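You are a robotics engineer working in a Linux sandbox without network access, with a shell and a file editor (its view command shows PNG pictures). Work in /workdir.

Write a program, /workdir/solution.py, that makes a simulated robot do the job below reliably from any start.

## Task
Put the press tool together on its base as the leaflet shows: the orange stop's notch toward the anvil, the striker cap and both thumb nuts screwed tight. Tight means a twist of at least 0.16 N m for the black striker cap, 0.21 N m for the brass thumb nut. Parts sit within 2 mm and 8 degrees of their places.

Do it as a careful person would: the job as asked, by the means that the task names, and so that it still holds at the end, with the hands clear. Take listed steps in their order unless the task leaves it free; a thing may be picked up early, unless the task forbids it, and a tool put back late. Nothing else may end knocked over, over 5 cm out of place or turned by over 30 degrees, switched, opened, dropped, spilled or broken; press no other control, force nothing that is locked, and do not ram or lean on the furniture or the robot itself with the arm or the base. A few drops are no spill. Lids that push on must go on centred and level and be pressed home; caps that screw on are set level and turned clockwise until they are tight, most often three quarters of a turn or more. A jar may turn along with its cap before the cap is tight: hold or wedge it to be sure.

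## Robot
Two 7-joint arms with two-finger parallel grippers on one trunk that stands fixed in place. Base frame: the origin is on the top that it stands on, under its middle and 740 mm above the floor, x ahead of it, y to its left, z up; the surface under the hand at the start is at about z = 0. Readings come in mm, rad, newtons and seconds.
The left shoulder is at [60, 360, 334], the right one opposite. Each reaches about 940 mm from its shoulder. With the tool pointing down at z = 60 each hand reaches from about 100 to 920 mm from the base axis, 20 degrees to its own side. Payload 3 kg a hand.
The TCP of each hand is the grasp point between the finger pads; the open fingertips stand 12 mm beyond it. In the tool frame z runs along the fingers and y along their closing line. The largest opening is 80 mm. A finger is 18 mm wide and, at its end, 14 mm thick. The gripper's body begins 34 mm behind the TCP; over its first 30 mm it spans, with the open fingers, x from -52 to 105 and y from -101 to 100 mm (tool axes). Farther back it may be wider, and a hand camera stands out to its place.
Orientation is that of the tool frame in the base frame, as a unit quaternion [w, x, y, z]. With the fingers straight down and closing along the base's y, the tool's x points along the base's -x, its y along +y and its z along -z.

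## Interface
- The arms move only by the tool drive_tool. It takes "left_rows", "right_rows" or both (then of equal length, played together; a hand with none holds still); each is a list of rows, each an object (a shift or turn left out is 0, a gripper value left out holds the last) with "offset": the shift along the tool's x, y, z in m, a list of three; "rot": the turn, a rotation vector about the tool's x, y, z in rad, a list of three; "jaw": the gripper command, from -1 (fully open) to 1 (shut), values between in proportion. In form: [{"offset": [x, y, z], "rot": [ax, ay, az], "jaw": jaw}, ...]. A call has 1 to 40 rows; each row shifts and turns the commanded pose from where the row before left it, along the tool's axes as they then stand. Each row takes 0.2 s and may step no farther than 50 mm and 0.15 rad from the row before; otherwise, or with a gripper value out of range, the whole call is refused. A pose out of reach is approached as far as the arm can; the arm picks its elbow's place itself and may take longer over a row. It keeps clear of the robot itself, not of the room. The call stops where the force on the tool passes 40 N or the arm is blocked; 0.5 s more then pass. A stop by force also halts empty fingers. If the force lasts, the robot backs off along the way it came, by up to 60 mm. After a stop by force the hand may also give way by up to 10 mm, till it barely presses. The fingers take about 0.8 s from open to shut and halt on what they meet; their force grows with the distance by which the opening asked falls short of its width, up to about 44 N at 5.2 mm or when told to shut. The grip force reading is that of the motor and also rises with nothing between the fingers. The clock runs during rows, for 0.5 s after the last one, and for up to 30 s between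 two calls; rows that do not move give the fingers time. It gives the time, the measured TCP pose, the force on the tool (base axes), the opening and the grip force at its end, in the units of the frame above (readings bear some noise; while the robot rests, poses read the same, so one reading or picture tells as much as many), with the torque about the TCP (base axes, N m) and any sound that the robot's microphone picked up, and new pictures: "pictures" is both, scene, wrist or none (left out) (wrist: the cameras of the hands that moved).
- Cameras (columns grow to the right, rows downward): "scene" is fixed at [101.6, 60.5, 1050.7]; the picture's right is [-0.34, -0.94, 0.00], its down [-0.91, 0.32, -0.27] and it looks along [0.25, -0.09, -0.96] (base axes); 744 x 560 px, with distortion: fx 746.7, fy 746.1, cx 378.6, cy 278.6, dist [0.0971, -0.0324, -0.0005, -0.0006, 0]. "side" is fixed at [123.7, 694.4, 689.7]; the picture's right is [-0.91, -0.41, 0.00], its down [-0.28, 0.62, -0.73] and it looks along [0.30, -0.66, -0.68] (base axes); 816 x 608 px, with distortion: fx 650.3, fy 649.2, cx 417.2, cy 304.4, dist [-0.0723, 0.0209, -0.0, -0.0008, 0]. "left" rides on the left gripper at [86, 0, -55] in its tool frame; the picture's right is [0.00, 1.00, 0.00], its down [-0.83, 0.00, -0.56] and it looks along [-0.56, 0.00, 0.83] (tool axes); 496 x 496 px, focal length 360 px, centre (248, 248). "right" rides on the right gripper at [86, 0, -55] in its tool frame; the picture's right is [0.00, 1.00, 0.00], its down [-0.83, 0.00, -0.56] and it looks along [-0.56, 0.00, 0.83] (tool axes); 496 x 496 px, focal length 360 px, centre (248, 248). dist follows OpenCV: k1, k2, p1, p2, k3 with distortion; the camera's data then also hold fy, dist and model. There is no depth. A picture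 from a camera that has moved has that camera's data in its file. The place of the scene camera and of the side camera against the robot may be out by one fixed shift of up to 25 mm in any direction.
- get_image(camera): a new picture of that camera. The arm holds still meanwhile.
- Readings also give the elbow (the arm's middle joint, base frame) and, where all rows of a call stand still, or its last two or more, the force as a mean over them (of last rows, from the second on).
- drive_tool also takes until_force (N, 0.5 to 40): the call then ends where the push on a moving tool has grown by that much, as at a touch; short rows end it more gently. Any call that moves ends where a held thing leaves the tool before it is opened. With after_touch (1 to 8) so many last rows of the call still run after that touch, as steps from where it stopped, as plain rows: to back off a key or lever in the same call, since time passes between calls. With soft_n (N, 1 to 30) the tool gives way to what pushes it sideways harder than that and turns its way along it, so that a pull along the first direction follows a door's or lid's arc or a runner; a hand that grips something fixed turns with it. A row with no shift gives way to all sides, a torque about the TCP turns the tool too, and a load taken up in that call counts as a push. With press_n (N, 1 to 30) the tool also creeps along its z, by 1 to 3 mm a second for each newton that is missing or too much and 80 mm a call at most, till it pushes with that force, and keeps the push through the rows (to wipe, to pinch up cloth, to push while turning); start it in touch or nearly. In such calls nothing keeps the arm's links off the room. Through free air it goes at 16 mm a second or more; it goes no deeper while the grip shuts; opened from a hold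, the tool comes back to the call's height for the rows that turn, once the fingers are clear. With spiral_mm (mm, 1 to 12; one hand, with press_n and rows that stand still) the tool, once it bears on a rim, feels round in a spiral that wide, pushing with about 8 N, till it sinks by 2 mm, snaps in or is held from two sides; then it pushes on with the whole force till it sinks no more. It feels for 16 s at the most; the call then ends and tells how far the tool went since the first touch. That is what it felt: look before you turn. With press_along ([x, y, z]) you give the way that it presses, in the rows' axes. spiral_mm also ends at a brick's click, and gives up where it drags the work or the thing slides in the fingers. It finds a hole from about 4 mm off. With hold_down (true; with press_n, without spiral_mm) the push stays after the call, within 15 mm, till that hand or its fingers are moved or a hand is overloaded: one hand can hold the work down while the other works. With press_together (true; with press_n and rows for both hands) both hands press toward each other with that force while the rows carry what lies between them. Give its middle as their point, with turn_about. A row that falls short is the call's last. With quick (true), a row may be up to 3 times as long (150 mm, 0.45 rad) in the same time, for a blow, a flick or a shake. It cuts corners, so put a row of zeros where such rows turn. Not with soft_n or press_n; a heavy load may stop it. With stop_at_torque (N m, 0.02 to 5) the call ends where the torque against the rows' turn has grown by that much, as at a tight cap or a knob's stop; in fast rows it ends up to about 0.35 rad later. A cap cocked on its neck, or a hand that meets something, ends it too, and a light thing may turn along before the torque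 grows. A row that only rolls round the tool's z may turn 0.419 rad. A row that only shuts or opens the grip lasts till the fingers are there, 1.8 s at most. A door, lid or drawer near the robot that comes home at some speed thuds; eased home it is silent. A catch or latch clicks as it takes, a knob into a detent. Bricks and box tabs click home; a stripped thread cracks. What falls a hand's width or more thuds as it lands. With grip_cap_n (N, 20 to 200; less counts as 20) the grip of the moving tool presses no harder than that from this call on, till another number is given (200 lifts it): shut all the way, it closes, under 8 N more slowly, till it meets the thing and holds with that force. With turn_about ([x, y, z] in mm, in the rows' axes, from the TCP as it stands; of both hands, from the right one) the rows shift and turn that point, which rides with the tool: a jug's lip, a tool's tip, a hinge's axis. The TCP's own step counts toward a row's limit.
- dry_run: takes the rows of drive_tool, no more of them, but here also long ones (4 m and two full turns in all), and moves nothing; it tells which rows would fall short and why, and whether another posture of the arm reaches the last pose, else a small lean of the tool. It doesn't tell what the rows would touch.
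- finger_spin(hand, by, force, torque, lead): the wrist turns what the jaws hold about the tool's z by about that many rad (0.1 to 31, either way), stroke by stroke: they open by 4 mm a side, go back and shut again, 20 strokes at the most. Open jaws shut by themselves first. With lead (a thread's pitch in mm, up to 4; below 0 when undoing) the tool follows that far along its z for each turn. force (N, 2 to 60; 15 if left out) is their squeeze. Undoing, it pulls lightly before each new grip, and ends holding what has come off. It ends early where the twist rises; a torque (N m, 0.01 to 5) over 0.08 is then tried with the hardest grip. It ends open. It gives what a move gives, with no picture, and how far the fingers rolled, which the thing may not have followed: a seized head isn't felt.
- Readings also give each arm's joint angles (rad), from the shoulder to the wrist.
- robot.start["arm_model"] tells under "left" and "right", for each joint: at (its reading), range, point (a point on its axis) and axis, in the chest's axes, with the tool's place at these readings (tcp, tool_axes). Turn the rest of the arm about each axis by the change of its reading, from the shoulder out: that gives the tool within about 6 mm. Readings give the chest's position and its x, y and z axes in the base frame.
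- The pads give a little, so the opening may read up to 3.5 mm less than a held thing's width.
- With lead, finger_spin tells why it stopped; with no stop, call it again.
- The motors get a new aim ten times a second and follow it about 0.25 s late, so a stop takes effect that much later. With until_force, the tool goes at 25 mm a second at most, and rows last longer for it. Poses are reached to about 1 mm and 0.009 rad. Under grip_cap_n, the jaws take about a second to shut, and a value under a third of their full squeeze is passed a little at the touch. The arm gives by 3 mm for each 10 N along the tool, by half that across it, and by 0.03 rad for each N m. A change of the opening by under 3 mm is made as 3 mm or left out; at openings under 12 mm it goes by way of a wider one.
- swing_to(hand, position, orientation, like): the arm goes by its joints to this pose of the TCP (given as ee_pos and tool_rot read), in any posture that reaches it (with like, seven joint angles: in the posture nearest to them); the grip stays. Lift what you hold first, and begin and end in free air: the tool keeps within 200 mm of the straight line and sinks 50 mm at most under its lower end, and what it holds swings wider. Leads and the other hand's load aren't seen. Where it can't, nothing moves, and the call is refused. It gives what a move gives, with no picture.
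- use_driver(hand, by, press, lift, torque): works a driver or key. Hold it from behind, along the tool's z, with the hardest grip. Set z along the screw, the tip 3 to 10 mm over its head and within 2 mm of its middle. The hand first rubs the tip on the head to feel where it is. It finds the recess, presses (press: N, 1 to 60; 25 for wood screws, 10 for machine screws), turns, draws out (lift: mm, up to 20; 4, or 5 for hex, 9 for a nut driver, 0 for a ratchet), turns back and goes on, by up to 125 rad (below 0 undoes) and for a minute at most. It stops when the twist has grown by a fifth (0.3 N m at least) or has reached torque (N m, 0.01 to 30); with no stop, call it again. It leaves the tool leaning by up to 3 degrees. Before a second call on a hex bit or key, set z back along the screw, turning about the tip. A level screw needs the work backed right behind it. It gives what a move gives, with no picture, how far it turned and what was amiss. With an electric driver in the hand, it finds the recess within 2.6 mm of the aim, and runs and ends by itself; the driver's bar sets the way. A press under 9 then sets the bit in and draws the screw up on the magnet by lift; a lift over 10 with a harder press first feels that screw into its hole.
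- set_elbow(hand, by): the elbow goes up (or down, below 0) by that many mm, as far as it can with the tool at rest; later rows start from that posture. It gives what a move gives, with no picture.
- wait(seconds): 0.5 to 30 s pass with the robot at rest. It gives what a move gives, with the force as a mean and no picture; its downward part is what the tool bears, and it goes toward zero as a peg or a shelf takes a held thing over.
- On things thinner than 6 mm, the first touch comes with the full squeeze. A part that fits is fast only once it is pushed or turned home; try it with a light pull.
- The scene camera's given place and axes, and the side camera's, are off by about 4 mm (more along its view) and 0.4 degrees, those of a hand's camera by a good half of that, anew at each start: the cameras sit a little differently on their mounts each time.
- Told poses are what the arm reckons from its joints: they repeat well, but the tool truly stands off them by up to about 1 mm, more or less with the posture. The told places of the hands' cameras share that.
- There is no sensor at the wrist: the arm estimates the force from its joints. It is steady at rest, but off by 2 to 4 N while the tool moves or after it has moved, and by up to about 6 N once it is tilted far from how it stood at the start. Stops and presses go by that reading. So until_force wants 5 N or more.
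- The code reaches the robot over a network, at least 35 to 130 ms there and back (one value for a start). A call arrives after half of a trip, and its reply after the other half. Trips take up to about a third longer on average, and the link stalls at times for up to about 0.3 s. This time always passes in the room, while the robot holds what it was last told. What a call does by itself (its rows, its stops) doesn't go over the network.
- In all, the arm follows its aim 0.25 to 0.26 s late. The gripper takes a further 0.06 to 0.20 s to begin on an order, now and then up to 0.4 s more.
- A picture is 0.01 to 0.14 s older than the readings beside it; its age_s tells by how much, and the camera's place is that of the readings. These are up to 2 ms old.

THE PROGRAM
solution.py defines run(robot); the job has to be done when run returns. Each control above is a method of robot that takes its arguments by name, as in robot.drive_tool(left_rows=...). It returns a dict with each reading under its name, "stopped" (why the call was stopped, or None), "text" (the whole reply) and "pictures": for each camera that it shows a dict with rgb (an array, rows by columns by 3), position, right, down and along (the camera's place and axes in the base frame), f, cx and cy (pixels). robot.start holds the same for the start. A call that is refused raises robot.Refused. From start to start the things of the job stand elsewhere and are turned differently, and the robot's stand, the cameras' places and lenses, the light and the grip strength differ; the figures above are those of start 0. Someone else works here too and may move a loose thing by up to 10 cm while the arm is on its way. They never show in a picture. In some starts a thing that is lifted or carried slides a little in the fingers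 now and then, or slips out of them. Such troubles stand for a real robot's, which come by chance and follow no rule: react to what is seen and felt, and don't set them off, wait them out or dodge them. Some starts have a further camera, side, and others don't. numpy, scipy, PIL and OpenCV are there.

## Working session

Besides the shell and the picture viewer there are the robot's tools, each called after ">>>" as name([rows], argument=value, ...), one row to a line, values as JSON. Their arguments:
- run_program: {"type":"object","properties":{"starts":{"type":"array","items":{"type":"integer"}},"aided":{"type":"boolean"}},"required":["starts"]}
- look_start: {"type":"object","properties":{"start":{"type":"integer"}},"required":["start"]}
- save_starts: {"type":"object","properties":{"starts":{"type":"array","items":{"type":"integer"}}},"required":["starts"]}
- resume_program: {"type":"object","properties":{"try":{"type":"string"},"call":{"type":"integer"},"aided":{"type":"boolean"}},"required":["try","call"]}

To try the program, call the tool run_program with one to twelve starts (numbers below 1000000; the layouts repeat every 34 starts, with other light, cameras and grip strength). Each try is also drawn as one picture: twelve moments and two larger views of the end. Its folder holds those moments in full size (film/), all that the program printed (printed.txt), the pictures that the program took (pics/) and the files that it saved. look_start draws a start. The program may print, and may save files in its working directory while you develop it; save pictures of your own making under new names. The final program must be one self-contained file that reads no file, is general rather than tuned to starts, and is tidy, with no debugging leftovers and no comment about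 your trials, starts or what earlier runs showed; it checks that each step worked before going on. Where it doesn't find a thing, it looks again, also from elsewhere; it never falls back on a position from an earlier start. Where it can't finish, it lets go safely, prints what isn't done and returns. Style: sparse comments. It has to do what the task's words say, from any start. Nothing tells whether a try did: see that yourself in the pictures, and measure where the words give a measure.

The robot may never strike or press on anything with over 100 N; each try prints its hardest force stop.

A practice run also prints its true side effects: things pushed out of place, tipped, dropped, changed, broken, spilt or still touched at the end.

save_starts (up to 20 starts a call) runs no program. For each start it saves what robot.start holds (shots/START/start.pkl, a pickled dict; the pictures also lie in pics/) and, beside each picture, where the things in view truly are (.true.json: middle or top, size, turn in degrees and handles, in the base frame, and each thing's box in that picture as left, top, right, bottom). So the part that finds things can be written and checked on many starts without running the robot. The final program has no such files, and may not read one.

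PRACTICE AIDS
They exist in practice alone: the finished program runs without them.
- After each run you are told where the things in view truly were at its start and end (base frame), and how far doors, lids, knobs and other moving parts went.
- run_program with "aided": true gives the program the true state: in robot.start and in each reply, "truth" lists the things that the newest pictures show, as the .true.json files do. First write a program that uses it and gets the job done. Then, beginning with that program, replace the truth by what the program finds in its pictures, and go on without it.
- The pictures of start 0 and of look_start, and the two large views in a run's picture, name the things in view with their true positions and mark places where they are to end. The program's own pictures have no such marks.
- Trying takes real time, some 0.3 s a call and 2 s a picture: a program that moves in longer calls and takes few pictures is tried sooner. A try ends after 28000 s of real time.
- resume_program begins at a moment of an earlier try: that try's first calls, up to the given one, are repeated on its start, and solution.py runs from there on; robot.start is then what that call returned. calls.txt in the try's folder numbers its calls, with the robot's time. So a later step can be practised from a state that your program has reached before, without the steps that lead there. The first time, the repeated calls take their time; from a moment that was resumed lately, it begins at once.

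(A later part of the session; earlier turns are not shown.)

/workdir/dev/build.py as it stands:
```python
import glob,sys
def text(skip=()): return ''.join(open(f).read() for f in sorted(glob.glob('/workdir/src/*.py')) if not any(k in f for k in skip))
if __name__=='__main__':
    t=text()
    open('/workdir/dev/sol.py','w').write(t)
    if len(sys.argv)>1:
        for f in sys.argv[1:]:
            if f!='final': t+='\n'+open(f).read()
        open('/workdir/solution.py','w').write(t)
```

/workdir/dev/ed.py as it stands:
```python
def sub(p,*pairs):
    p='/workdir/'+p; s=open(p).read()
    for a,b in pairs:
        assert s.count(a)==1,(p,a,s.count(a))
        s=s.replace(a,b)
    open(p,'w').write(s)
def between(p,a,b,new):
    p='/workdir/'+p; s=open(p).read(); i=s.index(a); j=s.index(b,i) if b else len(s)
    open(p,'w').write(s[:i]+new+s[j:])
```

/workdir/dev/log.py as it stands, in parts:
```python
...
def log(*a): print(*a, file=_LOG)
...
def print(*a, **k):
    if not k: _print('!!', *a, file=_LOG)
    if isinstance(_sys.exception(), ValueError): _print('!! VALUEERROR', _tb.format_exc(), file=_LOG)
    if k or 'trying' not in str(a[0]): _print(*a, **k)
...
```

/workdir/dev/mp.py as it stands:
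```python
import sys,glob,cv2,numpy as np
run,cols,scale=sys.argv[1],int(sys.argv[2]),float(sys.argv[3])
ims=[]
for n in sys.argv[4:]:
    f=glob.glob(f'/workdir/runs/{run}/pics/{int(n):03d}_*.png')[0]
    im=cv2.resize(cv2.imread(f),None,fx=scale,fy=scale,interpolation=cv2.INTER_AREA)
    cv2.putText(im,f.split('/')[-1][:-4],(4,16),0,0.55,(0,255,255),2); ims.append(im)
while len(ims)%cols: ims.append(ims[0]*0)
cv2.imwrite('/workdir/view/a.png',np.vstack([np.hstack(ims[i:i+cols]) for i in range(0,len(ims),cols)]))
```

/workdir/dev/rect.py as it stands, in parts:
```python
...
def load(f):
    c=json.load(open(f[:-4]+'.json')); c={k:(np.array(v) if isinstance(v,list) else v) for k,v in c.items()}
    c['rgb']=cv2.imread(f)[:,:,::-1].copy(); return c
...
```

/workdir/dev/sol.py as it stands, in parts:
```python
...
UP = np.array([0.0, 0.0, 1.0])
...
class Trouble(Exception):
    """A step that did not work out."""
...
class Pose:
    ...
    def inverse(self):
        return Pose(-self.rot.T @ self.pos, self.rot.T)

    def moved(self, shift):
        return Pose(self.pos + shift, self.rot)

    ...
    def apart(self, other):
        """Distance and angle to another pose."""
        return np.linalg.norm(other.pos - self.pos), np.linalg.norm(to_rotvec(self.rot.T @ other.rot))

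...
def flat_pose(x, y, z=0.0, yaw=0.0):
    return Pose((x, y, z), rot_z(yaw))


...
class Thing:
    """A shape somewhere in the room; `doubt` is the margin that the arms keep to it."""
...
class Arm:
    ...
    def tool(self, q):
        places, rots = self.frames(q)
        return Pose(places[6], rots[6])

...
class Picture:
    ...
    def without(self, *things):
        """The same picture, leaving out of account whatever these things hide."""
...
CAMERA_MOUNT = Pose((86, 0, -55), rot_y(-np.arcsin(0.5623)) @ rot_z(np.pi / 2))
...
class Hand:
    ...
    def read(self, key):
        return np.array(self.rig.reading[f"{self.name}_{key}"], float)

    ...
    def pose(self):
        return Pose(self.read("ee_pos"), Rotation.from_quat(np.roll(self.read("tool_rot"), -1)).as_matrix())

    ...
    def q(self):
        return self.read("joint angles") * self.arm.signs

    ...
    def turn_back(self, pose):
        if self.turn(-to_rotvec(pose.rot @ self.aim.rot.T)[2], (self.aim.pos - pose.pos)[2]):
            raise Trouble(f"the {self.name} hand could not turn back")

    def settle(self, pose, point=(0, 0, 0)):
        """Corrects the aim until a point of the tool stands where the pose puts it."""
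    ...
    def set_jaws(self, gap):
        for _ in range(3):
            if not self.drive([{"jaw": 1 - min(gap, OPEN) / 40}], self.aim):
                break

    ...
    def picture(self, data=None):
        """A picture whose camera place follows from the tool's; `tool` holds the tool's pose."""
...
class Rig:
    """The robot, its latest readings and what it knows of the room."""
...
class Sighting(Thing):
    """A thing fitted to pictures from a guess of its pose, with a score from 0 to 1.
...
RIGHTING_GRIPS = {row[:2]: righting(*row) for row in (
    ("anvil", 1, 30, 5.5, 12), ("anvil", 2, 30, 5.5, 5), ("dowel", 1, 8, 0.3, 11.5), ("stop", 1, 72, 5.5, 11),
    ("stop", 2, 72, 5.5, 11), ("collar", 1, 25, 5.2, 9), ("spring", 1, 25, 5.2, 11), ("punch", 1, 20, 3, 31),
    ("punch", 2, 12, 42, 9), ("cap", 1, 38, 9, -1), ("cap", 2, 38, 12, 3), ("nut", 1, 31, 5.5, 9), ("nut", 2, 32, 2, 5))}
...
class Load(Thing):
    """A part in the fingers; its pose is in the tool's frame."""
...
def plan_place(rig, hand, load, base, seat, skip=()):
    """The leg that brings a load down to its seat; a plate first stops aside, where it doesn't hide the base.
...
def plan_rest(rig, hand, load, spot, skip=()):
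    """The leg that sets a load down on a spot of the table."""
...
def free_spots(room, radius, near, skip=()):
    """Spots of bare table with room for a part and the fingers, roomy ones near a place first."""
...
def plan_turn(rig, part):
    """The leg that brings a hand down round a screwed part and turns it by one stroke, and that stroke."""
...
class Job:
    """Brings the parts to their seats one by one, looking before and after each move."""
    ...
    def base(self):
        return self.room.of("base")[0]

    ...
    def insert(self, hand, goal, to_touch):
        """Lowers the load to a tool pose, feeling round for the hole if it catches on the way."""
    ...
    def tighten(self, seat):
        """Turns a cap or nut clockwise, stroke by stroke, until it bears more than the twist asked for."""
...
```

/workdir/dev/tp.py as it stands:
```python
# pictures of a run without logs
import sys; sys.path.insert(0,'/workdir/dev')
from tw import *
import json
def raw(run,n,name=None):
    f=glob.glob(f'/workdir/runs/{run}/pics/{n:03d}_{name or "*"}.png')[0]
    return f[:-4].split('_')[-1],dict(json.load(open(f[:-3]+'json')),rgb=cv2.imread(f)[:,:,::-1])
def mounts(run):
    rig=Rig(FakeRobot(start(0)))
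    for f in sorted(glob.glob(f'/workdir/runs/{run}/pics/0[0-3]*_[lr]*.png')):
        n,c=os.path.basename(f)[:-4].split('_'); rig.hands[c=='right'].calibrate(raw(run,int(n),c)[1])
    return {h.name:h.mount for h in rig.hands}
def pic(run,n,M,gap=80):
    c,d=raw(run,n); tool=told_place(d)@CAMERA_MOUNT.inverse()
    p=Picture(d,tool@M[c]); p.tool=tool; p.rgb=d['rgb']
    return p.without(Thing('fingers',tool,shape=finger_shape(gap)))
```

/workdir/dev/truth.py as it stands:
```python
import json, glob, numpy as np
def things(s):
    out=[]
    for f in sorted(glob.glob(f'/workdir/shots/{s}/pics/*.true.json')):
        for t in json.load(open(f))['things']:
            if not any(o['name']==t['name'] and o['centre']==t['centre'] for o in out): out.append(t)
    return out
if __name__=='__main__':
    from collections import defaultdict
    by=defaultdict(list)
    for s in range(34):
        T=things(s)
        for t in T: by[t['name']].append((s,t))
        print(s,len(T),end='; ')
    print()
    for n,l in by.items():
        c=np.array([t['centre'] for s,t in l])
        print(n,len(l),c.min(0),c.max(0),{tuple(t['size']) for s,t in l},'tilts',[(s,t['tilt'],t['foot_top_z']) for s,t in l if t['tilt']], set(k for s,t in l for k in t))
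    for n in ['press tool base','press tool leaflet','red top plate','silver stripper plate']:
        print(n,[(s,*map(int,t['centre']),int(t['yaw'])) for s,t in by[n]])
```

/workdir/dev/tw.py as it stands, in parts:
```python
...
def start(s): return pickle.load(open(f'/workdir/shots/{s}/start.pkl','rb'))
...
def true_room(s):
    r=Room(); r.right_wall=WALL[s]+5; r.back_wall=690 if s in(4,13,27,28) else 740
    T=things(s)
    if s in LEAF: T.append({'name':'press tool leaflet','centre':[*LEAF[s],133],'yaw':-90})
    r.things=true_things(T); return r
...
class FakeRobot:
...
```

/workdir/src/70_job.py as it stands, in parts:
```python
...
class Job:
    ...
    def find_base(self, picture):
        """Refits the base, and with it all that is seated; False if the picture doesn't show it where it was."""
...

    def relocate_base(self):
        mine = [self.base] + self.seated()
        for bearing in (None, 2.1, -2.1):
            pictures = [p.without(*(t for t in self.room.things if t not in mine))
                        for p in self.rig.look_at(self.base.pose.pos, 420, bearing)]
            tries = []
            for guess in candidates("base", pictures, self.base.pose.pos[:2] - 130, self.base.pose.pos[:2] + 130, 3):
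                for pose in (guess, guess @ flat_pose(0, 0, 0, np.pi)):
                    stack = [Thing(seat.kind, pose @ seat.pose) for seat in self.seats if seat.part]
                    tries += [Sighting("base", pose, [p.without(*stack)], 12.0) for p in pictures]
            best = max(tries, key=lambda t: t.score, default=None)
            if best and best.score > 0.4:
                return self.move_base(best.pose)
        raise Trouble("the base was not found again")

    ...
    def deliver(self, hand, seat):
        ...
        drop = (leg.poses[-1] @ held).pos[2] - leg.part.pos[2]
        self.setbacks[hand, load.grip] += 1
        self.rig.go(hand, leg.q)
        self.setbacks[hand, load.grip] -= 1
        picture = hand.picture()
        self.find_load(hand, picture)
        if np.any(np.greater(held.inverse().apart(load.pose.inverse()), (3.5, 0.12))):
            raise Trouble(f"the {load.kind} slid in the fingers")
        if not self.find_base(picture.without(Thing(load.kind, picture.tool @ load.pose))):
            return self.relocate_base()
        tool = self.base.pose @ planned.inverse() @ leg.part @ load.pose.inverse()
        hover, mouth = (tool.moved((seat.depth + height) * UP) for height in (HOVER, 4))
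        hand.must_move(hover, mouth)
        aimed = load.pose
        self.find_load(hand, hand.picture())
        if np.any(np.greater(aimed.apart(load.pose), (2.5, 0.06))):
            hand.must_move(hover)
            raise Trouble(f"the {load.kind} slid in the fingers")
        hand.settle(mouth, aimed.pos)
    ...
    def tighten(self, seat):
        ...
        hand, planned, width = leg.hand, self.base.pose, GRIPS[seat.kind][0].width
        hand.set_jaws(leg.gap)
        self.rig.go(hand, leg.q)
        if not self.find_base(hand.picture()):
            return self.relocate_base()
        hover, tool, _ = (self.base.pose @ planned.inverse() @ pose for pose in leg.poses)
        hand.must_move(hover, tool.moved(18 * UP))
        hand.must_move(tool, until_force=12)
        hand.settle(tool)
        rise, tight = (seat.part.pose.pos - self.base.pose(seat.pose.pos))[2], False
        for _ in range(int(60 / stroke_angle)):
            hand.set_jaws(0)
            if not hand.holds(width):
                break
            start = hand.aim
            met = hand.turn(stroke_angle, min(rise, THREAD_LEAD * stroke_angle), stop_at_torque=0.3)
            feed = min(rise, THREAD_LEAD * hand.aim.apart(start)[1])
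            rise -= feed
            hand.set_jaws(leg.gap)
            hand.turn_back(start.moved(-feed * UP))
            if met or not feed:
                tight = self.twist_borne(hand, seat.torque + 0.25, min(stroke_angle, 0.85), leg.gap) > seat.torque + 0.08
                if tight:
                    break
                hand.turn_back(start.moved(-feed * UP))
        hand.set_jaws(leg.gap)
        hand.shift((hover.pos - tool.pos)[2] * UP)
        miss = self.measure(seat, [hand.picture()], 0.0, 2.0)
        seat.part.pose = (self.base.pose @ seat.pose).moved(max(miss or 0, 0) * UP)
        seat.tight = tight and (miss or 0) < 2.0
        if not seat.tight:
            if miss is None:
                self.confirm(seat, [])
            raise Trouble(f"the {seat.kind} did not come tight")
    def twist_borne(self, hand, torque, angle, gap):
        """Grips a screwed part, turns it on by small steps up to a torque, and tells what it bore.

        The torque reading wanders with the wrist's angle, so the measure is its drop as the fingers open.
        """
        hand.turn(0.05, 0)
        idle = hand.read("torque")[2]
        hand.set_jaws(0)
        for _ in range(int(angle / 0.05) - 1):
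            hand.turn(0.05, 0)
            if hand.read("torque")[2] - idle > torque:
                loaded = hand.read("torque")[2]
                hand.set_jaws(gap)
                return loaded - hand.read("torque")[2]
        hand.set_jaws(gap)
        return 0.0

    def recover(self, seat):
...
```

View /workdir/view/a.png

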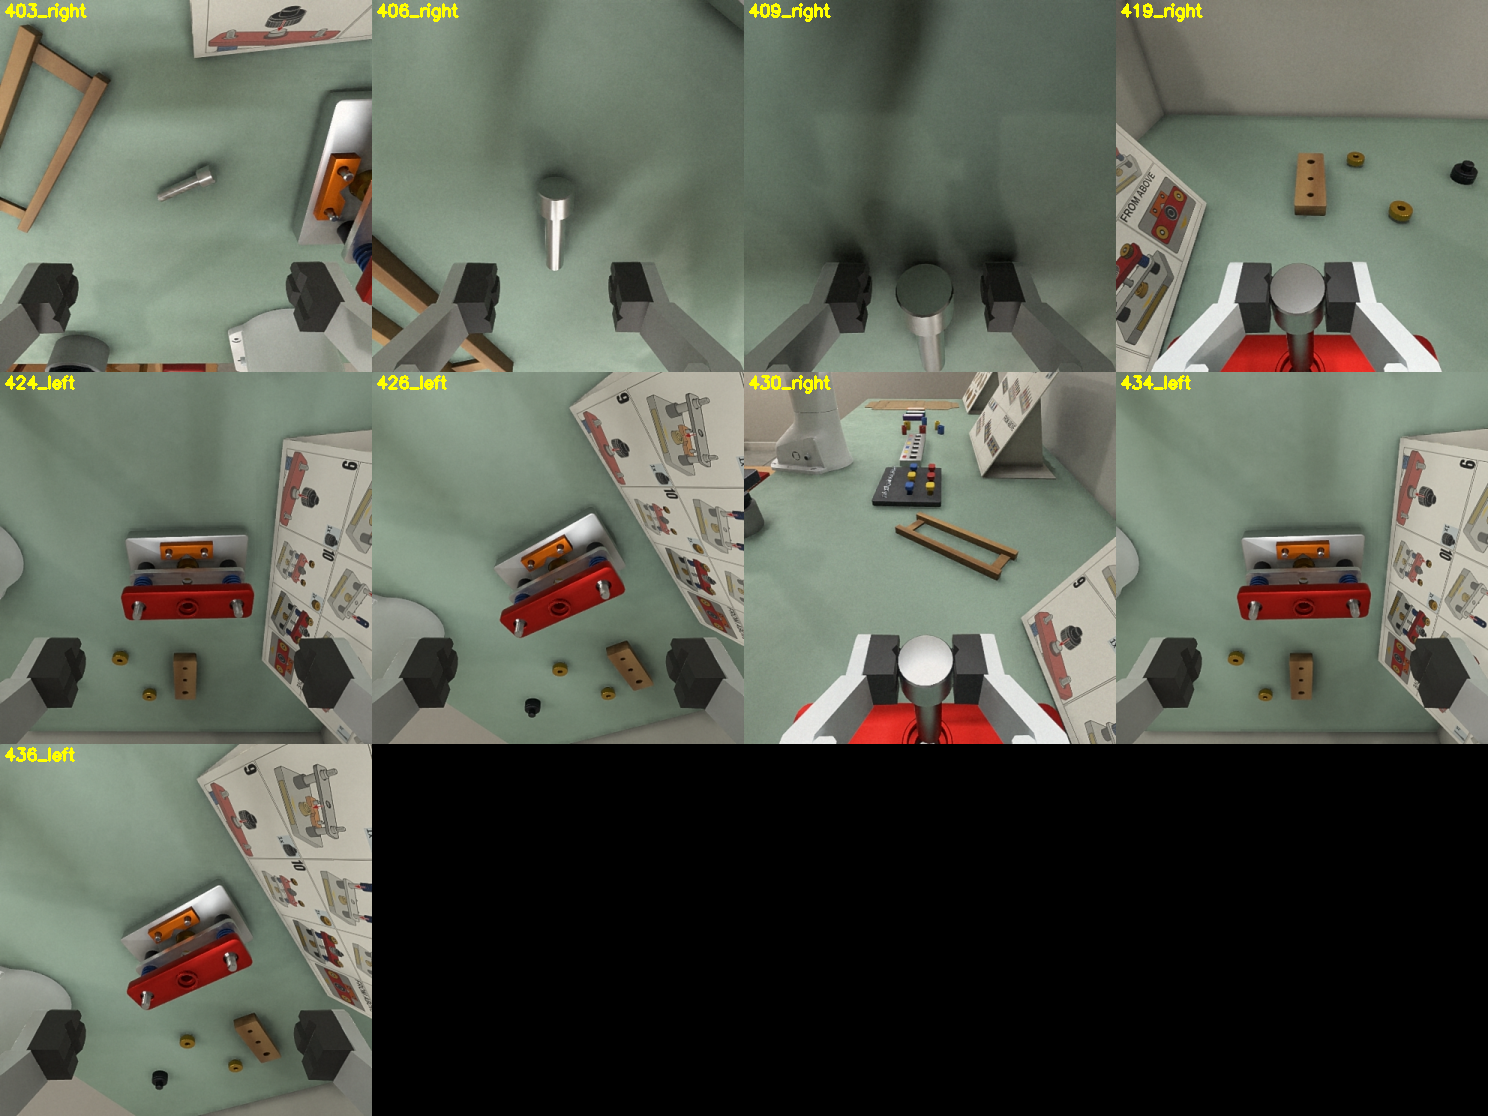

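```bash
cd /workdir && python3 dev/mp.py 039_start355 4 0.75 480 483 486 490 492 496 502 725 747 752 760 764; cat dev/tw.py | head -60; sed -n '436,462p;664,700p' runs/039_start355/calls.txt | tr '\n' ';'
```

```text
# true worlds for offline checks
import sys; sys.path.insert(0,'/workdir/dev')
from sol import *
from truth import things
import pickle
np.set_printoptions(precision=2,suppress=True,linewidth=200)
KIND={'press tool base':'base','brass anvil':'anvil','steel dowel':'dowel','orange back stop':'stop','black stop collar':'collar','blue die spring':'spring','silver stripper plate':'stripper','red top plate':'plate','steel punch':'punch','black striker cap':'cap','brass thumb nut':'nut','wooden pin block':'block','wooden plate rest':'rack','press tool leaflet':'leaflet'}
def true_things(T):
    out=[]
    for t in T:
        k=KIND.get(t['name'])
        if not k: continue
        x,y,z=t['centre'];a=np.radians(t['yaw'])
        if k=='leaflet': P=flat_pose(x,y,0,a)@Pose((0,-96.5,0),rot_x(LEAFLET_LEAN))
        else: P=flat_pose(x,y,z-t['size'][2]/2,a)
        out.append(Thing(k,P,10 if k=='leaflet' else 1))
    return out
def start(s): return pickle.load(open(f'/workdir/shots/{s}/start.pkl','rb'))
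WALL={0:-540,1:-540,2:-1040,3:-540,4:-590,5:-540,6:-640,7:-540,8:-540,9:-540,10:-540,11:-1040,12:-640,13:-640,14:-940,15:-1040,16:-740,17:-640,18:-540,19:-740,20:-540,21:-740,22:-540,23:-540,24:-640,25:-740,26:-540,27:-590,28:-540,29:-740,30:-840,31:-640,32:-640,33:-640}
LEAF={2:(610,-380),3:(610,20),8:(610,0),11:(630,-410),14:(610,-350),15:(640,-460),18:(620,0),26:(610,20),32:(610,0)}
def true_room(s):
    r=Room(); r.right_wall=WALL[s]+5; r.back_wall=690 if s in(4,13,27,28) else 740
    T=things(s)
    if s in LEAF: T.append({'name':'press tool leaflet','centre':[*LEAF[s],133],'yaw':-90})
    r.things=true_things(T); return r
import glob, os
class FakeRobot:
    class Refused(Exception): pass
    def __init__(s,start): s.start=start
_S0=None
def rec(path):
    global _S0
    _S0=_S0 or start(0)
    c,p,reading,truth=pickle.load(open(path,'rb')); p['rgb']=cv2.imdecode(p['rgb'],1)
    reading=dict(reading,arm_model=_S0['arm_model'])
    return c,p,reading,truth
def draw(pic,things,others=(),scale=1,col=(0,255,255),im=None):
    if im is None: im=cv2.resize(np.ascontiguousarray(pic.rgb[:,:,::-1]),None,fx=scale,fy=scale,interpolation=cv2.INTER_CUBIC)
    for t in things:
        blockers=pic.blockers; pic.blockers=[b for b in blockers if b is not t]
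        _,px,n=pic.edges_of(t.shape,t.pose,[o for o in others if o is not t]); pic.blockers=blockers
        for u in (px+.5)*scale-.5: im[int(round(u[1])),int(round(u[0]))]=col
    return im
def pictures(run,only=None):
    """a rig and the recorded hand pictures of a run, calibrated"""
    if not run.startswith('/'): run='/workdir/runs/'+run
    out=[]; rig=None
    for f in sorted(glob.glob(run+'/rec/*.pkl')):
        if rig and only is not None and int(os.path.basename(f)[:4]) not in only: continue
        c,p,reading,truth=rec(f)
        if c not in('left','right'): continue
        if rig is None:
            rig=Rig(FakeRobot(dict(reading,left_finger_gap=80,right_finger_gap=80)))
            for h in rig.hands:
                h.calibrate(dict(p,rgb=cv2.imread(f'{run}/pics/000_{h.name}.png')[:,:,::-1]))
            if only is not None and int(os.path.basename(f)[:4]) not in only: continue
        rig.reading=reading; h=rig.hands[c=='right']
        pic=h.picture(p); pic.rgb=p['rgb']; pic.truth=true_things(truth or []); pic.raw=truth; pic.name=run[-10:]+'/'+os.path.basename(f)[:-4]; pic.gap=h.gap; pic.grip=reading[c+'_grip_force']; pic.hand=h
        out.append(pic)
    return rig,out
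436 721.6 s drive_tool;437 723.6 s swing_to;438 723.7 s get_image;439 725.4 s drive_tool;440 726.9 s drive_tool;441 727.0 s get_image;442 729.0 s drive_tool;443 730.2 s drive_tool;444 732.2 s swing_to;445 732.3 s get_image;446 733.8 s drive_tool;447 733.9 s get_image;448 735.3 s drive_tool;449 736.7 s drive_tool;450 737.7 s drive_tool;451 737.8 s get_image;452 741.5 s drive_tool;453 744.2 s swing_to;454 746.9 s swing_to;455 748.4 s swing_to;456 748.5 s get_image;457 749.9 s drive_tool;458 751.2 s drive_tool;459 752.2 s drive_tool;460 754.1 s drive_tool;461 755.5 s drive_tool;462 757.6 s drive_tool;664 979.1 s drive_tool;665 980.1 s drive_tool;666 981.3 s drive_tool;667 982.5 s drive_tool;668 984.9 s drive_tool;669 986.9 s drive_tool;670 988.3 s drive_tool;671 989.9 s wait;672 992.3 s drive_tool;673 994.3 s drive_tool;674 994.4 s get_image;675 996.5 s swing_to;676 997.6 s swing_to;677 998.9 s swing_to;678 1001.9 s swing_to;679 1004.0 s swing_to;680 1004.2 s get_image;681 1009.1 s drive_tool;682 1011.6 s swing_to;683 1015.3 s swing_to;684 1016.3 s swing_to;685 1016.4 s get_image;686 1017.8 s drive_tool;687 1019.1 s drive_tool;688 1019.9 s drive_tool;689 1021.3 s drive_tool;690 1022.6 s drive_tool;691 1023.6 s drive_tool;692 1023.7 s get_image;693 1027.4 s swing_to;694 1027.5 s get_image;695 1031.6 s swing_to;696 1031.7 s get_image;697 1037.7 s swing_to;698 1040.3 s swing_to;699 1041.2 s swing_to;700 1041.4 s get_image;
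```

View /workdir/view/a.png

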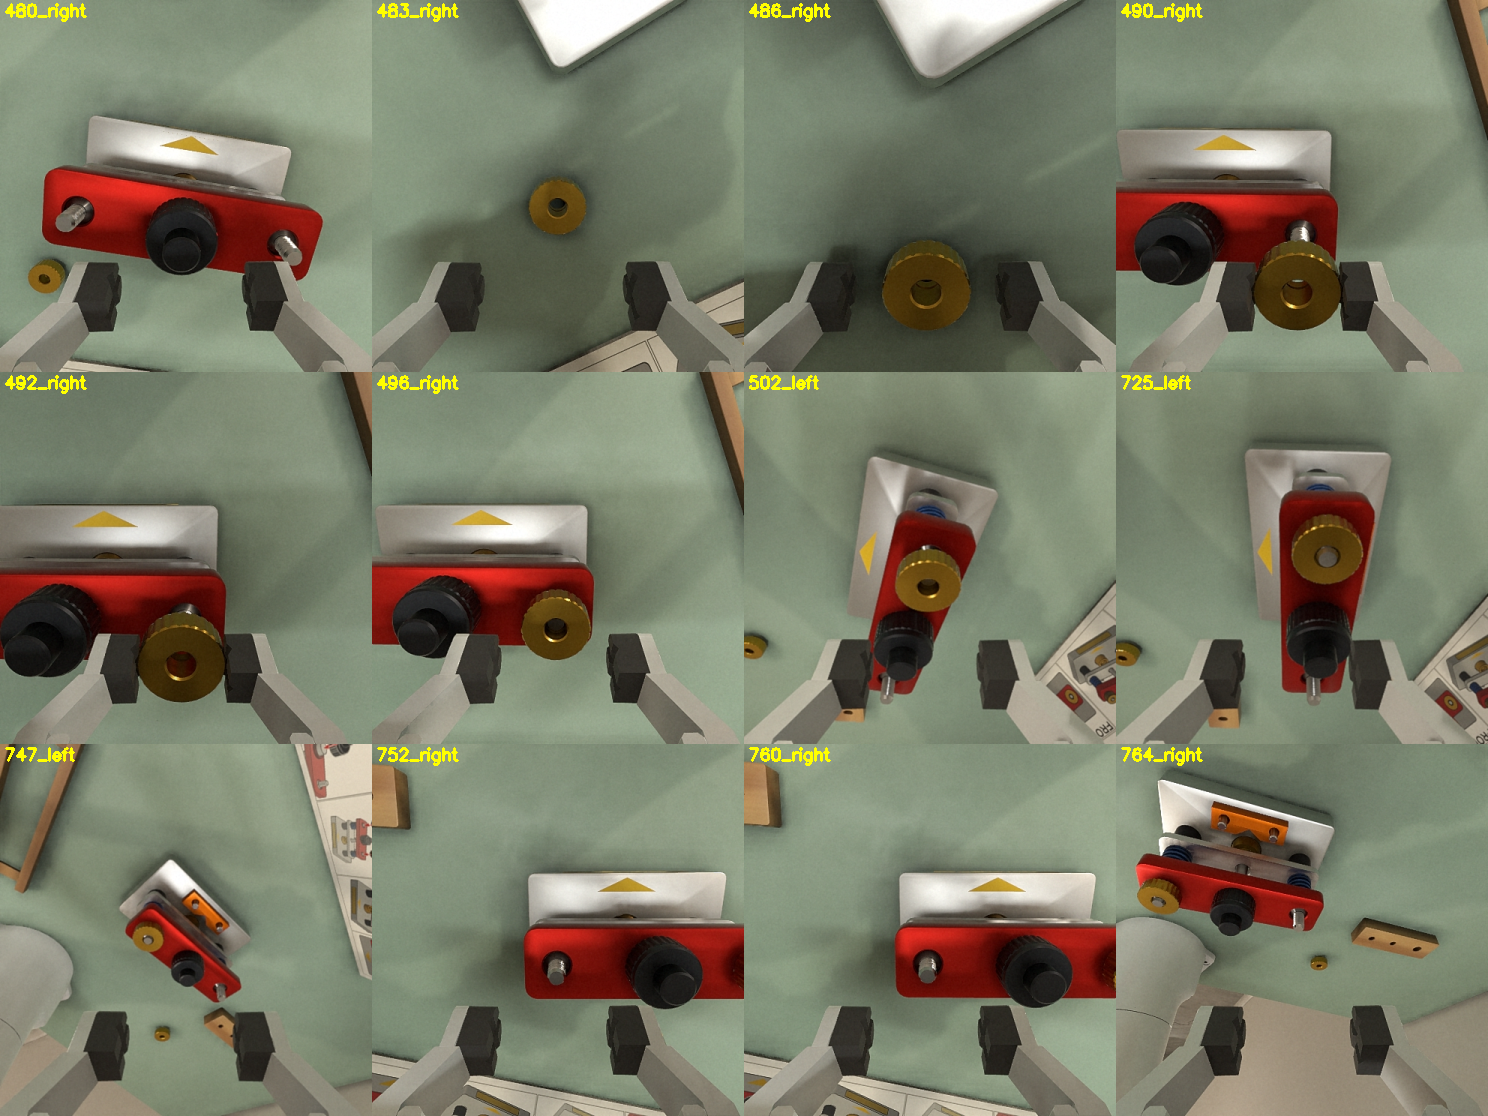

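```bash
cd /workdir && python3 - <<'E'
import json,numpy as np
L=[l.split() for l in open('/workdir/runs/039_start355/calls.txt')]
t=np.array([float(l[1]) for l in L]); d=np.diff(t,prepend=0)
print(' '.join('%.1f'%x for x in d[456:672]))
print(' '.join('%.1f'%x for x in d[902:1049]))
for n in ('502_left','725_left'):
    j=json.load(open(f'/workdir/runs/039_start355/pics/{n}.json')); print({k:j[k] for k in ('position','right','down','along')})
E
ls dev/*.py; ls runs | tail -20 | tr '\n' ' '
```

```text
1.4 1.3 1.0 1.9 1.4 2.1 1.0 1.8 1.4 1.9 1.2 1.8 1.4 1.8 1.0 1.8 1.4 1.8 1.2 2.2 1.4 1.8 1.0 1.8 1.5 1.7 1.1 1.8 1.4 1.8 1.2 1.8 1.4 1.8 1.2 1.8 1.4 1.9 1.0 1.8 1.4 1.8 1.2 1.8 1.4 1.8 1.3 1.8 1.5 1.8 1.0 1.9 1.4 1.8 1.0 1.8 1.4 1.8 1.2 1.8 1.5 1.7 1.2 1.9 1.9 2.0 1.0 1.1 1.0 1.0 0.8 1.2 0.8 0.8 0.8 0.9 0.9 0.8 0.8 0.8 0.8 0.8 0.8 0.8 0.8 0.8 0.8 0.8 1.0 1.2 1.0 0.9 1.6 0.7 0.9 1.1 0.9 0.8 0.8 0.8 0.9 0.8 0.8 0.8 0.8 0.8 0.8 0.8 0.7 0.9 0.8 0.8 1.5 1.2 1.2 0.9 1.1 0.8 0.8 1.2 0.8 0.7 0.8 0.9 0.7 0.8 0.8 0.8 0.8 0.8 0.8 0.8 0.8 0.8 0.8 0.8 1.5 1.2 1.0 1.5 1.0 1.0 1.1 0.9 0.9 0.8 0.8 0.8 0.8 0.8 0.8 0.8 0.8 0.8 0.8 0.8 0.8 0.8 0.8 0.8 1.0 1.3 1.2 1.5 1.0 1.0 0.9 1.1 0.9 0.8 0.8 0.8 0.8 0.8 0.8 0.8 0.8 0.8 0.8 0.8 0.8 0.8 0.8 0.8 1.0 1.2 1.2 1.3 1.5 1.2 0.8 1.0 0.8 0.8 0.8 0.8 0.9 0.8 0.8 0.8 0.8 0.8 0.8 0.9 0.8 0.8 0.8 0.8 1.0 1.2 1.2 2.4 2.0 1.4 1.6 2.4
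1.4 1.3 1.0 2.4 1.0 2.4 1.0 2.4 1.0 2.4 1.0 2.4 1.0 2.4 1.0 2.4 1.9 2.4 1.2 2.4 1.6 2.4 1.0 2.4 1.0 2.4 1.2 2.4 1.4 2.4 1.2 2.4 1.4 2.4 1.0 2.4 1.0 2.4 1.0 2.4 1.0 2.4 1.1 2.4 1.0 2.4 1.0 3.2 1.0 2.4 1.0 2.4 1.0 2.4 1.0 2.4 1.5 2.4 1.8 2.4 1.7 2.4 1.2 2.4 1.5 2.4 1.2 2.4 1.4 2.4 1.2 2.4 1.0 2.4 1.2 2.4 1.2 2.5 1.0 2.3 1.0 2.4 1.3 2.4 1.8 2.4 1.0 2.4 1.9 2.4 1.2 2.4 1.6 2.4 1.0 2.4 1.0 2.4 1.0 2.4 1.0 2.4 1.0 2.4 1.0 2.5 0.9 2.5 1.0 2.3 1.0 2.5 1.5 2.4 1.2 2.3 1.1 2.4 1.0 2.3 1.1 2.4 1.2 2.4 1.0 2.4 1.0 2.8 1.0 2.4 0.8 1.0 0.8 0.8 0.8 0.8 0.8 0.8 0.9 0.8 0.8 0.7 0.9 0.7 1.1 0.7 1.0
{'position': [292.7, -296.5, 229.9], 'right': [0.965, 0.2624, 0.0005], 'down': [0.2165, -0.7972, 0.5636], 'along': [0.1482, -0.5437, -0.8261]}
{'position': [288.9, -296.8, 222.9], 'right': [0.9669, 0.2551, 0.0046], 'down': [0.2085, -0.8004, 0.562], 'along': [0.1471, -0.5424, -0.8271]}
dev/base0.py
dev/blind.py
dev/build.py
dev/crops.py
dev/drop.py
dev/drop2.py
dev/drop3.py
dev/drop4.py
dev/drop5.py
dev/dry.py
dev/ed.py
dev/ev.py
dev/exp.py
dev/exp1.py
dev/exp2.py
dev/exp3.py
dev/exp4.py
dev/exp5.py
dev/fake.py
dev/farm.py
dev/feas.py
dev/final_v1.py
dev/final_v2.py
dev/log.py
dev/m.py
dev/map.py
dev/mont.py
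dev/mp.py
dev/oracle.py
dev/rect.py
dev/rep.py
dev/sheet.py
dev/sol.py
dev/swingtest.py
dev/tfall.py
dev/theld.py
dev/tleaf.py
dev/tload.py
dev/top.py
dev/tp.py
dev/tpick.py
dev/tplan.py
dev/tplate.py
dev/truth.py
dev/tw.py
037_start340 037_start341 038_start342 038_start343 038_start344 038_start345 038_start346 038_start347 039_start348 039_start349 039_start350 039_start351 039_start352 039_start353 039_start354 039_start355 039_start356 039_start357 039_start358 039_start359 
```

```bash
cd /workdir && cat > dev/res1.py <<'E'
import pickle as _p
def _setup(robot, base, upto, mounts):
    s0 = _p.load(open('/workdir/shots/0/start.pkl', 'rb'))
    spy = Spy(robot); spy.start = dict(robot.start, arm_model=s0['arm_model']); spy.last = spy.start
    job = Job(Rig(spy))
    for h in job.rig.hands: h.mount = CAMERA_MOUNT.moved(mounts[h.name]); h.mount_share = 1
    job.room.right_wall, job.room.back_wall = -1035., 740.
    b = Thing('base', flat_pose(base[0], base[1], 0, np.radians(base[2])), 1.0); job.room.things.append(b)
    for seat in job.seats[:upto]:
        seat.part = Thing(seat.kind, b.pose @ seat.pose, 1.0); seat.tight = True; job.room.things.append(seat.part)
    return job
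E
python3 - <<'E'
import sys; sys.path.insert(0,'/workdir/dev')
from tp import *
for r in ('039_start355','039_start354'):
    M=mounts(r); print({k:(m.pos-CAMERA_MOUNT.pos).round(2).tolist() for k,m in M.items()})
print(start(0)['chest position'], start(0)['arm_model']['left'].keys())
E
```

```text
{'left': [0.05, 2.0, 2.15], 'right': [-1.66, 1.56, 1.03]}
{'left': [-1.36, -1.48, 2.48], 'right': [-2.39, 1.41, 1.98]}
[0.0, -0.0, 334.0] dict_keys(['at', 'range', 'point', 'axis', 'slides', 'tcp', 'tool_axes'])
```

```bash
cd /workdir && cat > dev/res2.py <<'E'
def run(robot):
    job = _setup(robot, (315, -438, -90), 13, {'left': [0.05, 2.0, 2.15], 'right': [-1.66, 1.56, 1.03]})
    seat = job.seats[12]; seat.tight = False; seat.part.pose = seat.part.pose.moved(8.8 * UP)
    h = job.rig.hands[0]
    log(h.pose.pos, h.q.round(2).tolist())
    _pt = plan_turn(job.rig, seat.part); log(_pt[0].hand.name, _pt[1], _pt[0].q.round(2).tolist())
    tb = Job.twist_borne; n = [0]
    def tb2(self, hand, *a):
        r = tb(self, hand, *a); n[0] += 1; hand.picture()
        if n[0] > 2: raise Trouble('enough')
        return r
    Job.twist_borne = tb2
    try: job.tighten(seat)
    except Trouble as e: print(e)
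    print(seat.tight)
E
python3 dev/build.py dev/log.py dev/res1.py dev/res2.py
```

```text
(no output)
```

>>> resume_program(try="039_start355", call=455, aided=true)

```text
start 355: the program ran to its end; ended at 881 s after 93 calls; force stops 0; side effects: none; picture: runs/040_start355/film.png
truly, at the start (base frame, mm): press tool base middle [315.0, -438.0, 61.0], turned -90.0 degrees; brass anvil middle [73.0, -603.0, 11.0], turned -151.0 degrees; steel dowel middle [272.0, -650.0, 23.0], turned -80.0 degrees; steel dowel middle [278.0, -690.0, 23.0], turned -80.0 degrees; orange back stop middle [481.0, -378.0, 6.0], turned -123.0 degrees; black stop collar middle [341.0, -806.0, 13.0], turned -143.0 degrees; blue die spring middle [145.0, -720.0, 16.0], turned -147.0 degrees; black stop collar middle [183.0, -460.0, 13.0], turned 93.0 degrees; blue die spring middle [416.0, -718.0, 16.0], turned -162.0 degrees; silver stripper plate middle [190.0, -212.0, 18.0], turned -62.0 degrees; red top plate middle [283.0, -123.0, 23.0], turned -56.0 degrees; steel punch middle [128.0, -778.0, 34.0], turned 3.0 degrees; black striker cap middle [362.0, -706.0, 16.0], turned 12.0 degrees; brass thumb nut middle [194.0, -543.0, 8.0], turned 133.0 degrees; brass thumb nut middle [427.0, -557.0, 8.0], turned 49.0 degrees; yellow flat plunger middle [368.0, 37.0, 21.0], turned -90.0 degrees
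truly, at the end (base frame, mm): press tool base middle [315.0, -438.0, 61.0], turned -90.0 degrees; brass anvil middle [315.0, -438.0, 25.0], turned -61.0 degrees; steel dowel middle [352.0, -414.0, 31.0], turned -30.0 degrees; steel dowel middle [351.0, -462.0, 31.0], turned -45.0 degrees; orange back stop middle [350.0, -438.0, 30.0], turned -91.0 degrees; black stop collar middle [315.0, -498.0, 37.0], turned 67.0 degrees; blue die spring middle [315.0, -498.0, 74.0], turned -97.0 degrees; black stop collar middle [315.0, -378.0, 37.0], turned 167.0 degrees; blue die spring middle [315.0, -377.0, 74.0], turned -112.0 degrees; silver stripper plate middle [316.0, -438.0, 54.0], turned -90.0 degrees; red top plate middle [315.0, -438.0, 100.0], turned 89.0 degrees; steel punch middle [315.0, -438.0, 85.0], turned 83.0 degrees; black striker cap middle [315.0, -438.0, 120.0], turned 43.0 degrees; brass thumb nut middle [153.0, -627.0, 8.0], turned 126.0 degrees; brass thumb nut middle [316.0, -378.0, 112.0], turned 47.0 degrees; wooden plate rest middle [240.0, -189.0, 7.0], turned -65.0 degrees
True
```

```bash
cd /workdir; cut -c1-150 runs/040_start355/log.txt | sed -n '1,14p;60,110p'
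```

```text
[ 314.6 -377.8  176.2] [-1.06, 0.98, -0.32, 0.99, 0.28, 1.21, -0.04]
left 2.4 [-1.05, 0.98, -0.34, 0.99, 0.3, 1.21, -0.04]
> tighten seat:nut
  #1 t755.8 drive l [ 314.7 -378.7  175.6] F [-0.6  2.4 -0.6] Tz 0.09 gap 39.9 0.1   
  #2 pic left
< find_base -> True <base [ 315.5 -438.8   60.8] tilt 0 s0.80 sh0.93 n281 t0.92 c0.00 err [ 0.5 -0.8 -0.2] true tilt 0> 0.1s
  #3 t757.2 drive l [ 315.  -379.7  149. ] F [0.7 1.8 0. ] Tz 0.02 gap 39.9 0.1   
  #4 t758.5 drive l [ 315.5 -379.1  130.5] F [-2.7  1.2  1. ] Tz 0.1 gap 39.9 0.1 {'until_force': 12}  
  #5 t759.5 drive l [ 315.4 -379.1  130.6] F [-2.2  0.5  1.3] Tz 0.06 gap 30.1 22.1   
  #6 t761.3 drive l [ 313.9 -377.2  130. ] F [-6.3 12.1  2.5] Tz -0.08 gap 29.2 21.8 {'stop_at_torque': 0.3}  
  #7 t762.9 drive l [ 314.  -377.1  130. ] F [-0.2  1.8 -0.1] Tz -0.03 gap 40.4 0.0   
  #8 t764.7 drive l [ 315.9 -379.6  129.7] F [-0.4  0.1 -0.3] Tz 0.0 gap 40.4 0.0   
  #9 t765.9 drive l [ 315.5 -379.9  129.7] F [-2.5 -1.2  1.8] Tz 0.04 gap 29.2 22.0   
  #10 t767.7 drive l [ 313.7 -377.1  129.1] F [-6.6 10.4  1.1] Tz -0.02 gap 29.2 21.7 {'stop_at_torque': 0.3}  
  #56 t839.6 drive l [ 315.6 -379.4  122.7] F [-1.  -1.8  0.6] Tz -0.05 gap 40.4 0.0   
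  #57 t840.8 drive l [ 315.5 -379.5  123. ] F [-1.5 -0.6 -1.8] Tz -0.08 gap 29.2 21.9   
  #58 t843.8 drive l [ 314.  -377.3  122.4] F [-7.8 11.6  3.2] Tz 0.05 gap 29.2 21.7 {'stop_at_torque': 0.3}  
  #59 t845.2 drive l [ 314.  -377.3  122.3] F [ 0.1 -1.1  1.1] Tz 0.04 gap 40.4 0.1   
  #60 t847.0 drive l [ 315.5 -379.2  122.1] F [-0.3  2.6 -1.2] Tz -0.01 gap 40.4 0.0   
  #61 t848.1 drive l [ 315.3 -379.3  122.3] F [-2.3 -0.3 -1.5] Tz -0.03 gap 29.2 22.6   
  #62 t850.0 drive l [ 313.8 -377.5  121.5] F [-7.  13.1  1.5] Tz 0.04 gap 29.2 22.1 {'stop_at_torque': 0.3}  
  #63 t851.4 drive l [ 313.9 -377.4  121.5] F [ 2.1  0.3 -1.4] Tz 0.06 gap 40.4 0.0   
  #64 t853.2 drive l [ 315.4 -379.3  121.8] F [ 0.5  2.1 -1.6] Tz 0.01 gap 40.4 0.1   
  #65 t854.2 drive l [ 315.4 -379.5  121.6] F [ 0.5 -0.1 -0.3] Tz 0.14 gap 29.2 22.0   
  #66 t856.0 drive l [ 313.8 -377.4  121. ] F [-6.1 11.2  1.4] Tz 0.18 gap 29.2 21.9 {'stop_at_torque': 0.3}  
  #67 t857.4 drive l [ 313.8 -377.4  121. ] F [ 0.4 -1.  -1.5] Tz 0.13 gap 40.4 0.2   
  #68 t859.3 drive l [ 316.  -379.4  121.4] F [-0.7  0.4 -0.4] Tz 0.06 gap 40.4 0.0   
  #69 t860.5 drive l [ 315.4 -379.3  121. ] F [-2.1  1.4 -0.7] Tz 0.07 gap 29.7 21.6   
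  #70 t861.7 drive l [ 315.1 -378.5  120.7] F [-1.9  1.1  0.1] Tz -0.02 gap 29.8 22.1 {'stop_at_torque': 0.3} the torque grew by the amount asked; the
  #71 t863.5 drive l [ 315.2 -378.6  120.7] F [-0.7  0.   0.1] Tz -0.1 gap 40.4 0.1   
  #72 t864.5 drive l [ 314.7 -379.6  122.2] F [-0.9 -0.5 -1. ] Tz -0.04 gap 40.4 0.0   
  #73 t865.4 drive l [ 314.9 -379.5  122.1] F [-1.6  1.5 -2. ] Tz -0.05 gap 40.4 0.1   
  #74 t866.3 drive l [ 315.8 -379.2  122.2] F [ 2.9  0.2 -1.8] Tz 0.04 gap 31.0 22.1   
  #75 t867.1 drive l [ 315.6 -378.7  122.1] F [1.3 0.3 0.5] Tz 0.28 gap 31.3 21.3   
  #76 t867.9 drive l [ 315.7 -379.2  122.1] F [ 2.3  1.7 -0.3] Tz 0.34 gap 31.5 22.3   
  #77 t868.7 drive l [ 315.5 -378.8  122.1] F [1.9 1.9 0.3] Tz 0.15 gap 31.6 22.5   
  #78 t869.5 drive l [ 315.5 -379.3  122.1] F [1.9 4.8 1.6] Tz 0.14 gap 31.6 21.5   
  #79 t870.3 drive l [ 315.4 -379.1  122.1] F [ 1.6  4.5 -0.1] Tz 0.14 gap 31.5 21.6   
  #80 t871.1 drive l [ 315.3 -379.2  122. ] F [ 1.9 -0.1 -0.9] Tz 0.09 gap 31.3 22.5   
  #81 t871.9 drive l [ 315.3 -379.5  121.9] F [2.8 0.5 0.3] Tz 0.08 gap 31.0 22.5   
  #82 t872.7 drive l [ 315.3 -379.3  122. ] F [ 1.7  1.7 -1.2] Tz 0.12 gap 30.8 22.0   
  #83 t873.5 drive l [ 315.2 -379.6  122. ] F [1. 0. 0.] Tz -0.01 gap 30.3 21.7   
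  #84 t874.3 drive l [ 315.  -379.7  122. ] F [ 1.4 -0.4  0.4] Tz -0.03 gap 29.8 22.1   
  #85 t875.1 drive l [ 314.9 -379.8  122. ] F [-0.9  1.2  0.3] Tz 0.16 gap 29.2 21.7   
  #86 t875.9 drive l [ 314.8 -379.8  122. ] F [-2.   0.3  1.8] Tz 0.38 gap 29.4 21.8   
  #87 t876.7 drive l [ 314.5 -379.7  121.9] F [-0.2  1.   0. ] Tz 0.38 gap 30.0 22.2   
  #88 t877.5 drive l [ 314.4 -379.7  121.9] F [-0.2 -0.1 -1.9] Tz 0.52 gap 30.4 21.8   
  #89 t878.7 drive l [ 314.4 -379.7  121.9] F [-0.1  0.5 -1.9] Tz 0.16 gap 40.4 0.0   
< twist_borne -> 0.36 0.1s
  #90 pic left
  #91 t879.7 drive l [ 314.4 -379.7  121.9] F [ 0.   0.4 -1.8] Tz 0.16 gap 40.4 0.0   
  #92 t880.7 drive l [ 314.7 -379.3  167.4] F [ 0.5 -0.1  0.2] Tz 0.04 gap 40.4 0.0   
  #93 pic left
< find_base -> True <base [ 314.8 -438.2   60.8] tilt 0 s0.45 sh0.89 n163 t0.73 c0.00 err [-0.2 -0.2 -0.2] true tilt 0> 0.1s
< height_over_seat -> -0.21 <nut [ 315.6 -378.1  111.8] tilt 0 s0.96 sh0.96 n54 t0.86 c0.33 err [-0.4 -0.1 -0.2] true tilt 0> <nut [ 315.6 -378.   111
< measure -> -0.21 0.2s
!! True
```

```bash
cd /workdir && python3 - <<'E'
import sys; sys.path.insert(0,'dev')
from ed import sub
sub('src/70_job.py',
('''                for pose in (guess, guess @ flat_pose(0, 0, 0, np.pi)):
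                    stack = [Thing(seat.kind, pose @ seat.pose) for seat in self.seats if seat.part]
                    tries += [Sighting("base", pose, [p.without(*stack)], 12.0) for p in pictures]
''','''                pose = min(guess, guess @ flat_pose(0, 0, 0, np.pi), key=lambda way: way.apart(self.base.pose)[1])
                stack = [Thing(seat.kind, pose @ seat.pose) for seat in self.seats if seat.part]
                tries += [Sighting("base", pose, [p.without(*stack)], 12.0) for p in pictures]
'''),
('''    def relocate_base(self):
''','''    def relocate_base(self):
        """Looks for the base round its old place; a push will not have turned it end for end."""
'''),
('''        if not self.find_base(picture.without(Thing(load.kind, picture.tool @ load.pose))):
            return self.relocate_base()
''','''        in_view = self.find_base(picture.without(Thing(load.kind, picture.tool @ load.pose)))
        if not in_view and not self.setbacks[load, "base sought"]:
            self.setbacks[load, "base sought"] += 1
            return self.relocate_base()
'''),
('''        rise, tight = (seat.part.pose.pos - self.base.pose(seat.pose.pos))[2], False
''','''        rise, twists, tight = (seat.part.pose.pos - self.base.pose(seat.pose.pos))[2], [], False
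'''),
('''            rise -= feed
''','''            rise, tool = rise - feed, tool.moved(-feed * UP)
'''),
('''                tight = self.twist_borne(hand, seat.torque + 0.25, min(stroke_angle, 0.85), leg.gap) > seat.torque + 0.08
                if tight:
                    break
                hand.turn_back(start.moved(-feed * UP))
''','''                hand.settle(tool)
                start = hand.aim
                twists.append(self.twist_borne(hand, seat.torque + 0.25, min(stroke_angle, 0.85), leg.gap))
                tight = max(twists) > seat.torque + 0.08 or sum(twist > seat.torque + 0.02 for twist in twists) > 1
                if tight or len(twists) > 2:
                    break
                hand.turn_back(start)
'''),
('''        """Grips a screwed part, turns it on by small steps up to a torque, and tells what it bore.
''','''        """Grips a screwed part, turns it on by small steps up to a torque or an angle, and tells what it bore.
'''),
('''            if hand.read("torque")[2] - idle > torque:
                loaded = hand.read("torque")[2]
                hand.set_jaws(gap)
                return loaded - hand.read("torque")[2]
        hand.set_jaws(gap)
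        return 0.0
''','''            if hand.read("torque")[2] - idle > torque:
                break
        loaded = hand.read("torque")[2]
        hand.set_jaws(gap)
        return loaded - hand.read("torque")[2]
'''))
E
python3 dev/build.py; cat > /tmp/t354.py <<'E'
import sys; sys.path.insert(0,'/workdir/dev')
from tw import *
import time
rig=Rig(FakeRobot(start(14))); rig.room=true_room(14); room=rig.room
job=Job(rig); b=job.base
keep=[t for t in room.things if t.kind in('base','block','rack','leaflet','cap','nut')]
room.things=keep
for seat in job.seats[:10]:
    seat.part=Thing(seat.kind,b.pose@seat.pose,1.); room.things.append(seat.part)
hand=rig.hands[1]
for g in RIGHTING_GRIPS['punch',1]:
    load=Load('punch',g.tool.inverse(),g); t=time.time()
    legs=[plan_rest(rig,hand,load,s) for s in itertools.islice(free_spots(room,10,b.pose.pos),3)]
    print(round(g.cost,1),g.tool.rot[:,2].round(2),[l and Thing('punch',l.part).lie for l in legs],bool(plan_place(rig,hand,load,b,job.seats[10])),round(time.time()-t,1))
E
timeout 200 python3 /tmp/t354.py; uptime; nproc
```

```text
6.0 [ 1.    0.   -0.08] [1, 1, 1] True 0.5
6.0 [ 1.    0.   -0.08] [None, None, None] True 0.9
7.5 [ 0.91  0.   -0.41] [1, 1, 1] True 0.4
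7.5 [ 0.96 -0.    0.27] [1, 1, 1] False 0.4
7.5 [0.98 0.   0.22] [1, 1, 1] False 0.4
7.5 [ 0.93  0.   -0.37] [0, 0, 0] True 0.4
1.7 [ 0.86  0.   -0.5 ] [0, 0, 0] True 0.4
2.3 [ 0.6  0.  -0.8] [0, 0, 0] True 0.3
12.0 [ 1.    0.   -0.08] [1, 1, 1] False 0.7
12.0 [ 1.    0.   -0.08] [1, 1, 1] False 0.8
13.5 [ 0.94 -0.34 -0.07] [1, 1, 1] False 0.4
13.5 [ 0.94  0.34 -0.07] [1, 1, 1] False 0.4
13.4 [ 0.95  0.3  -0.07] [1, 1, 1] False 0.4
13.4 [ 0.95 -0.3  -0.07] [1, 1, 1] False 0.4
13.9 [ 0.82 -0.56 -0.06] [1, 1, 1] False 0.4
13.9 [ 0.82  0.56 -0.06] [1, 1, 1] False 0.4
13.7 [ 0.9   0.43 -0.07] [1, 1, 1] False 0.4
13.7 [ 0.9  -0.43 -0.07] [1, 1, 1] False 0.4
 15:10:16 up 20:28,  0 users,  load average: 0.16, 0.04, 0.01
2
```

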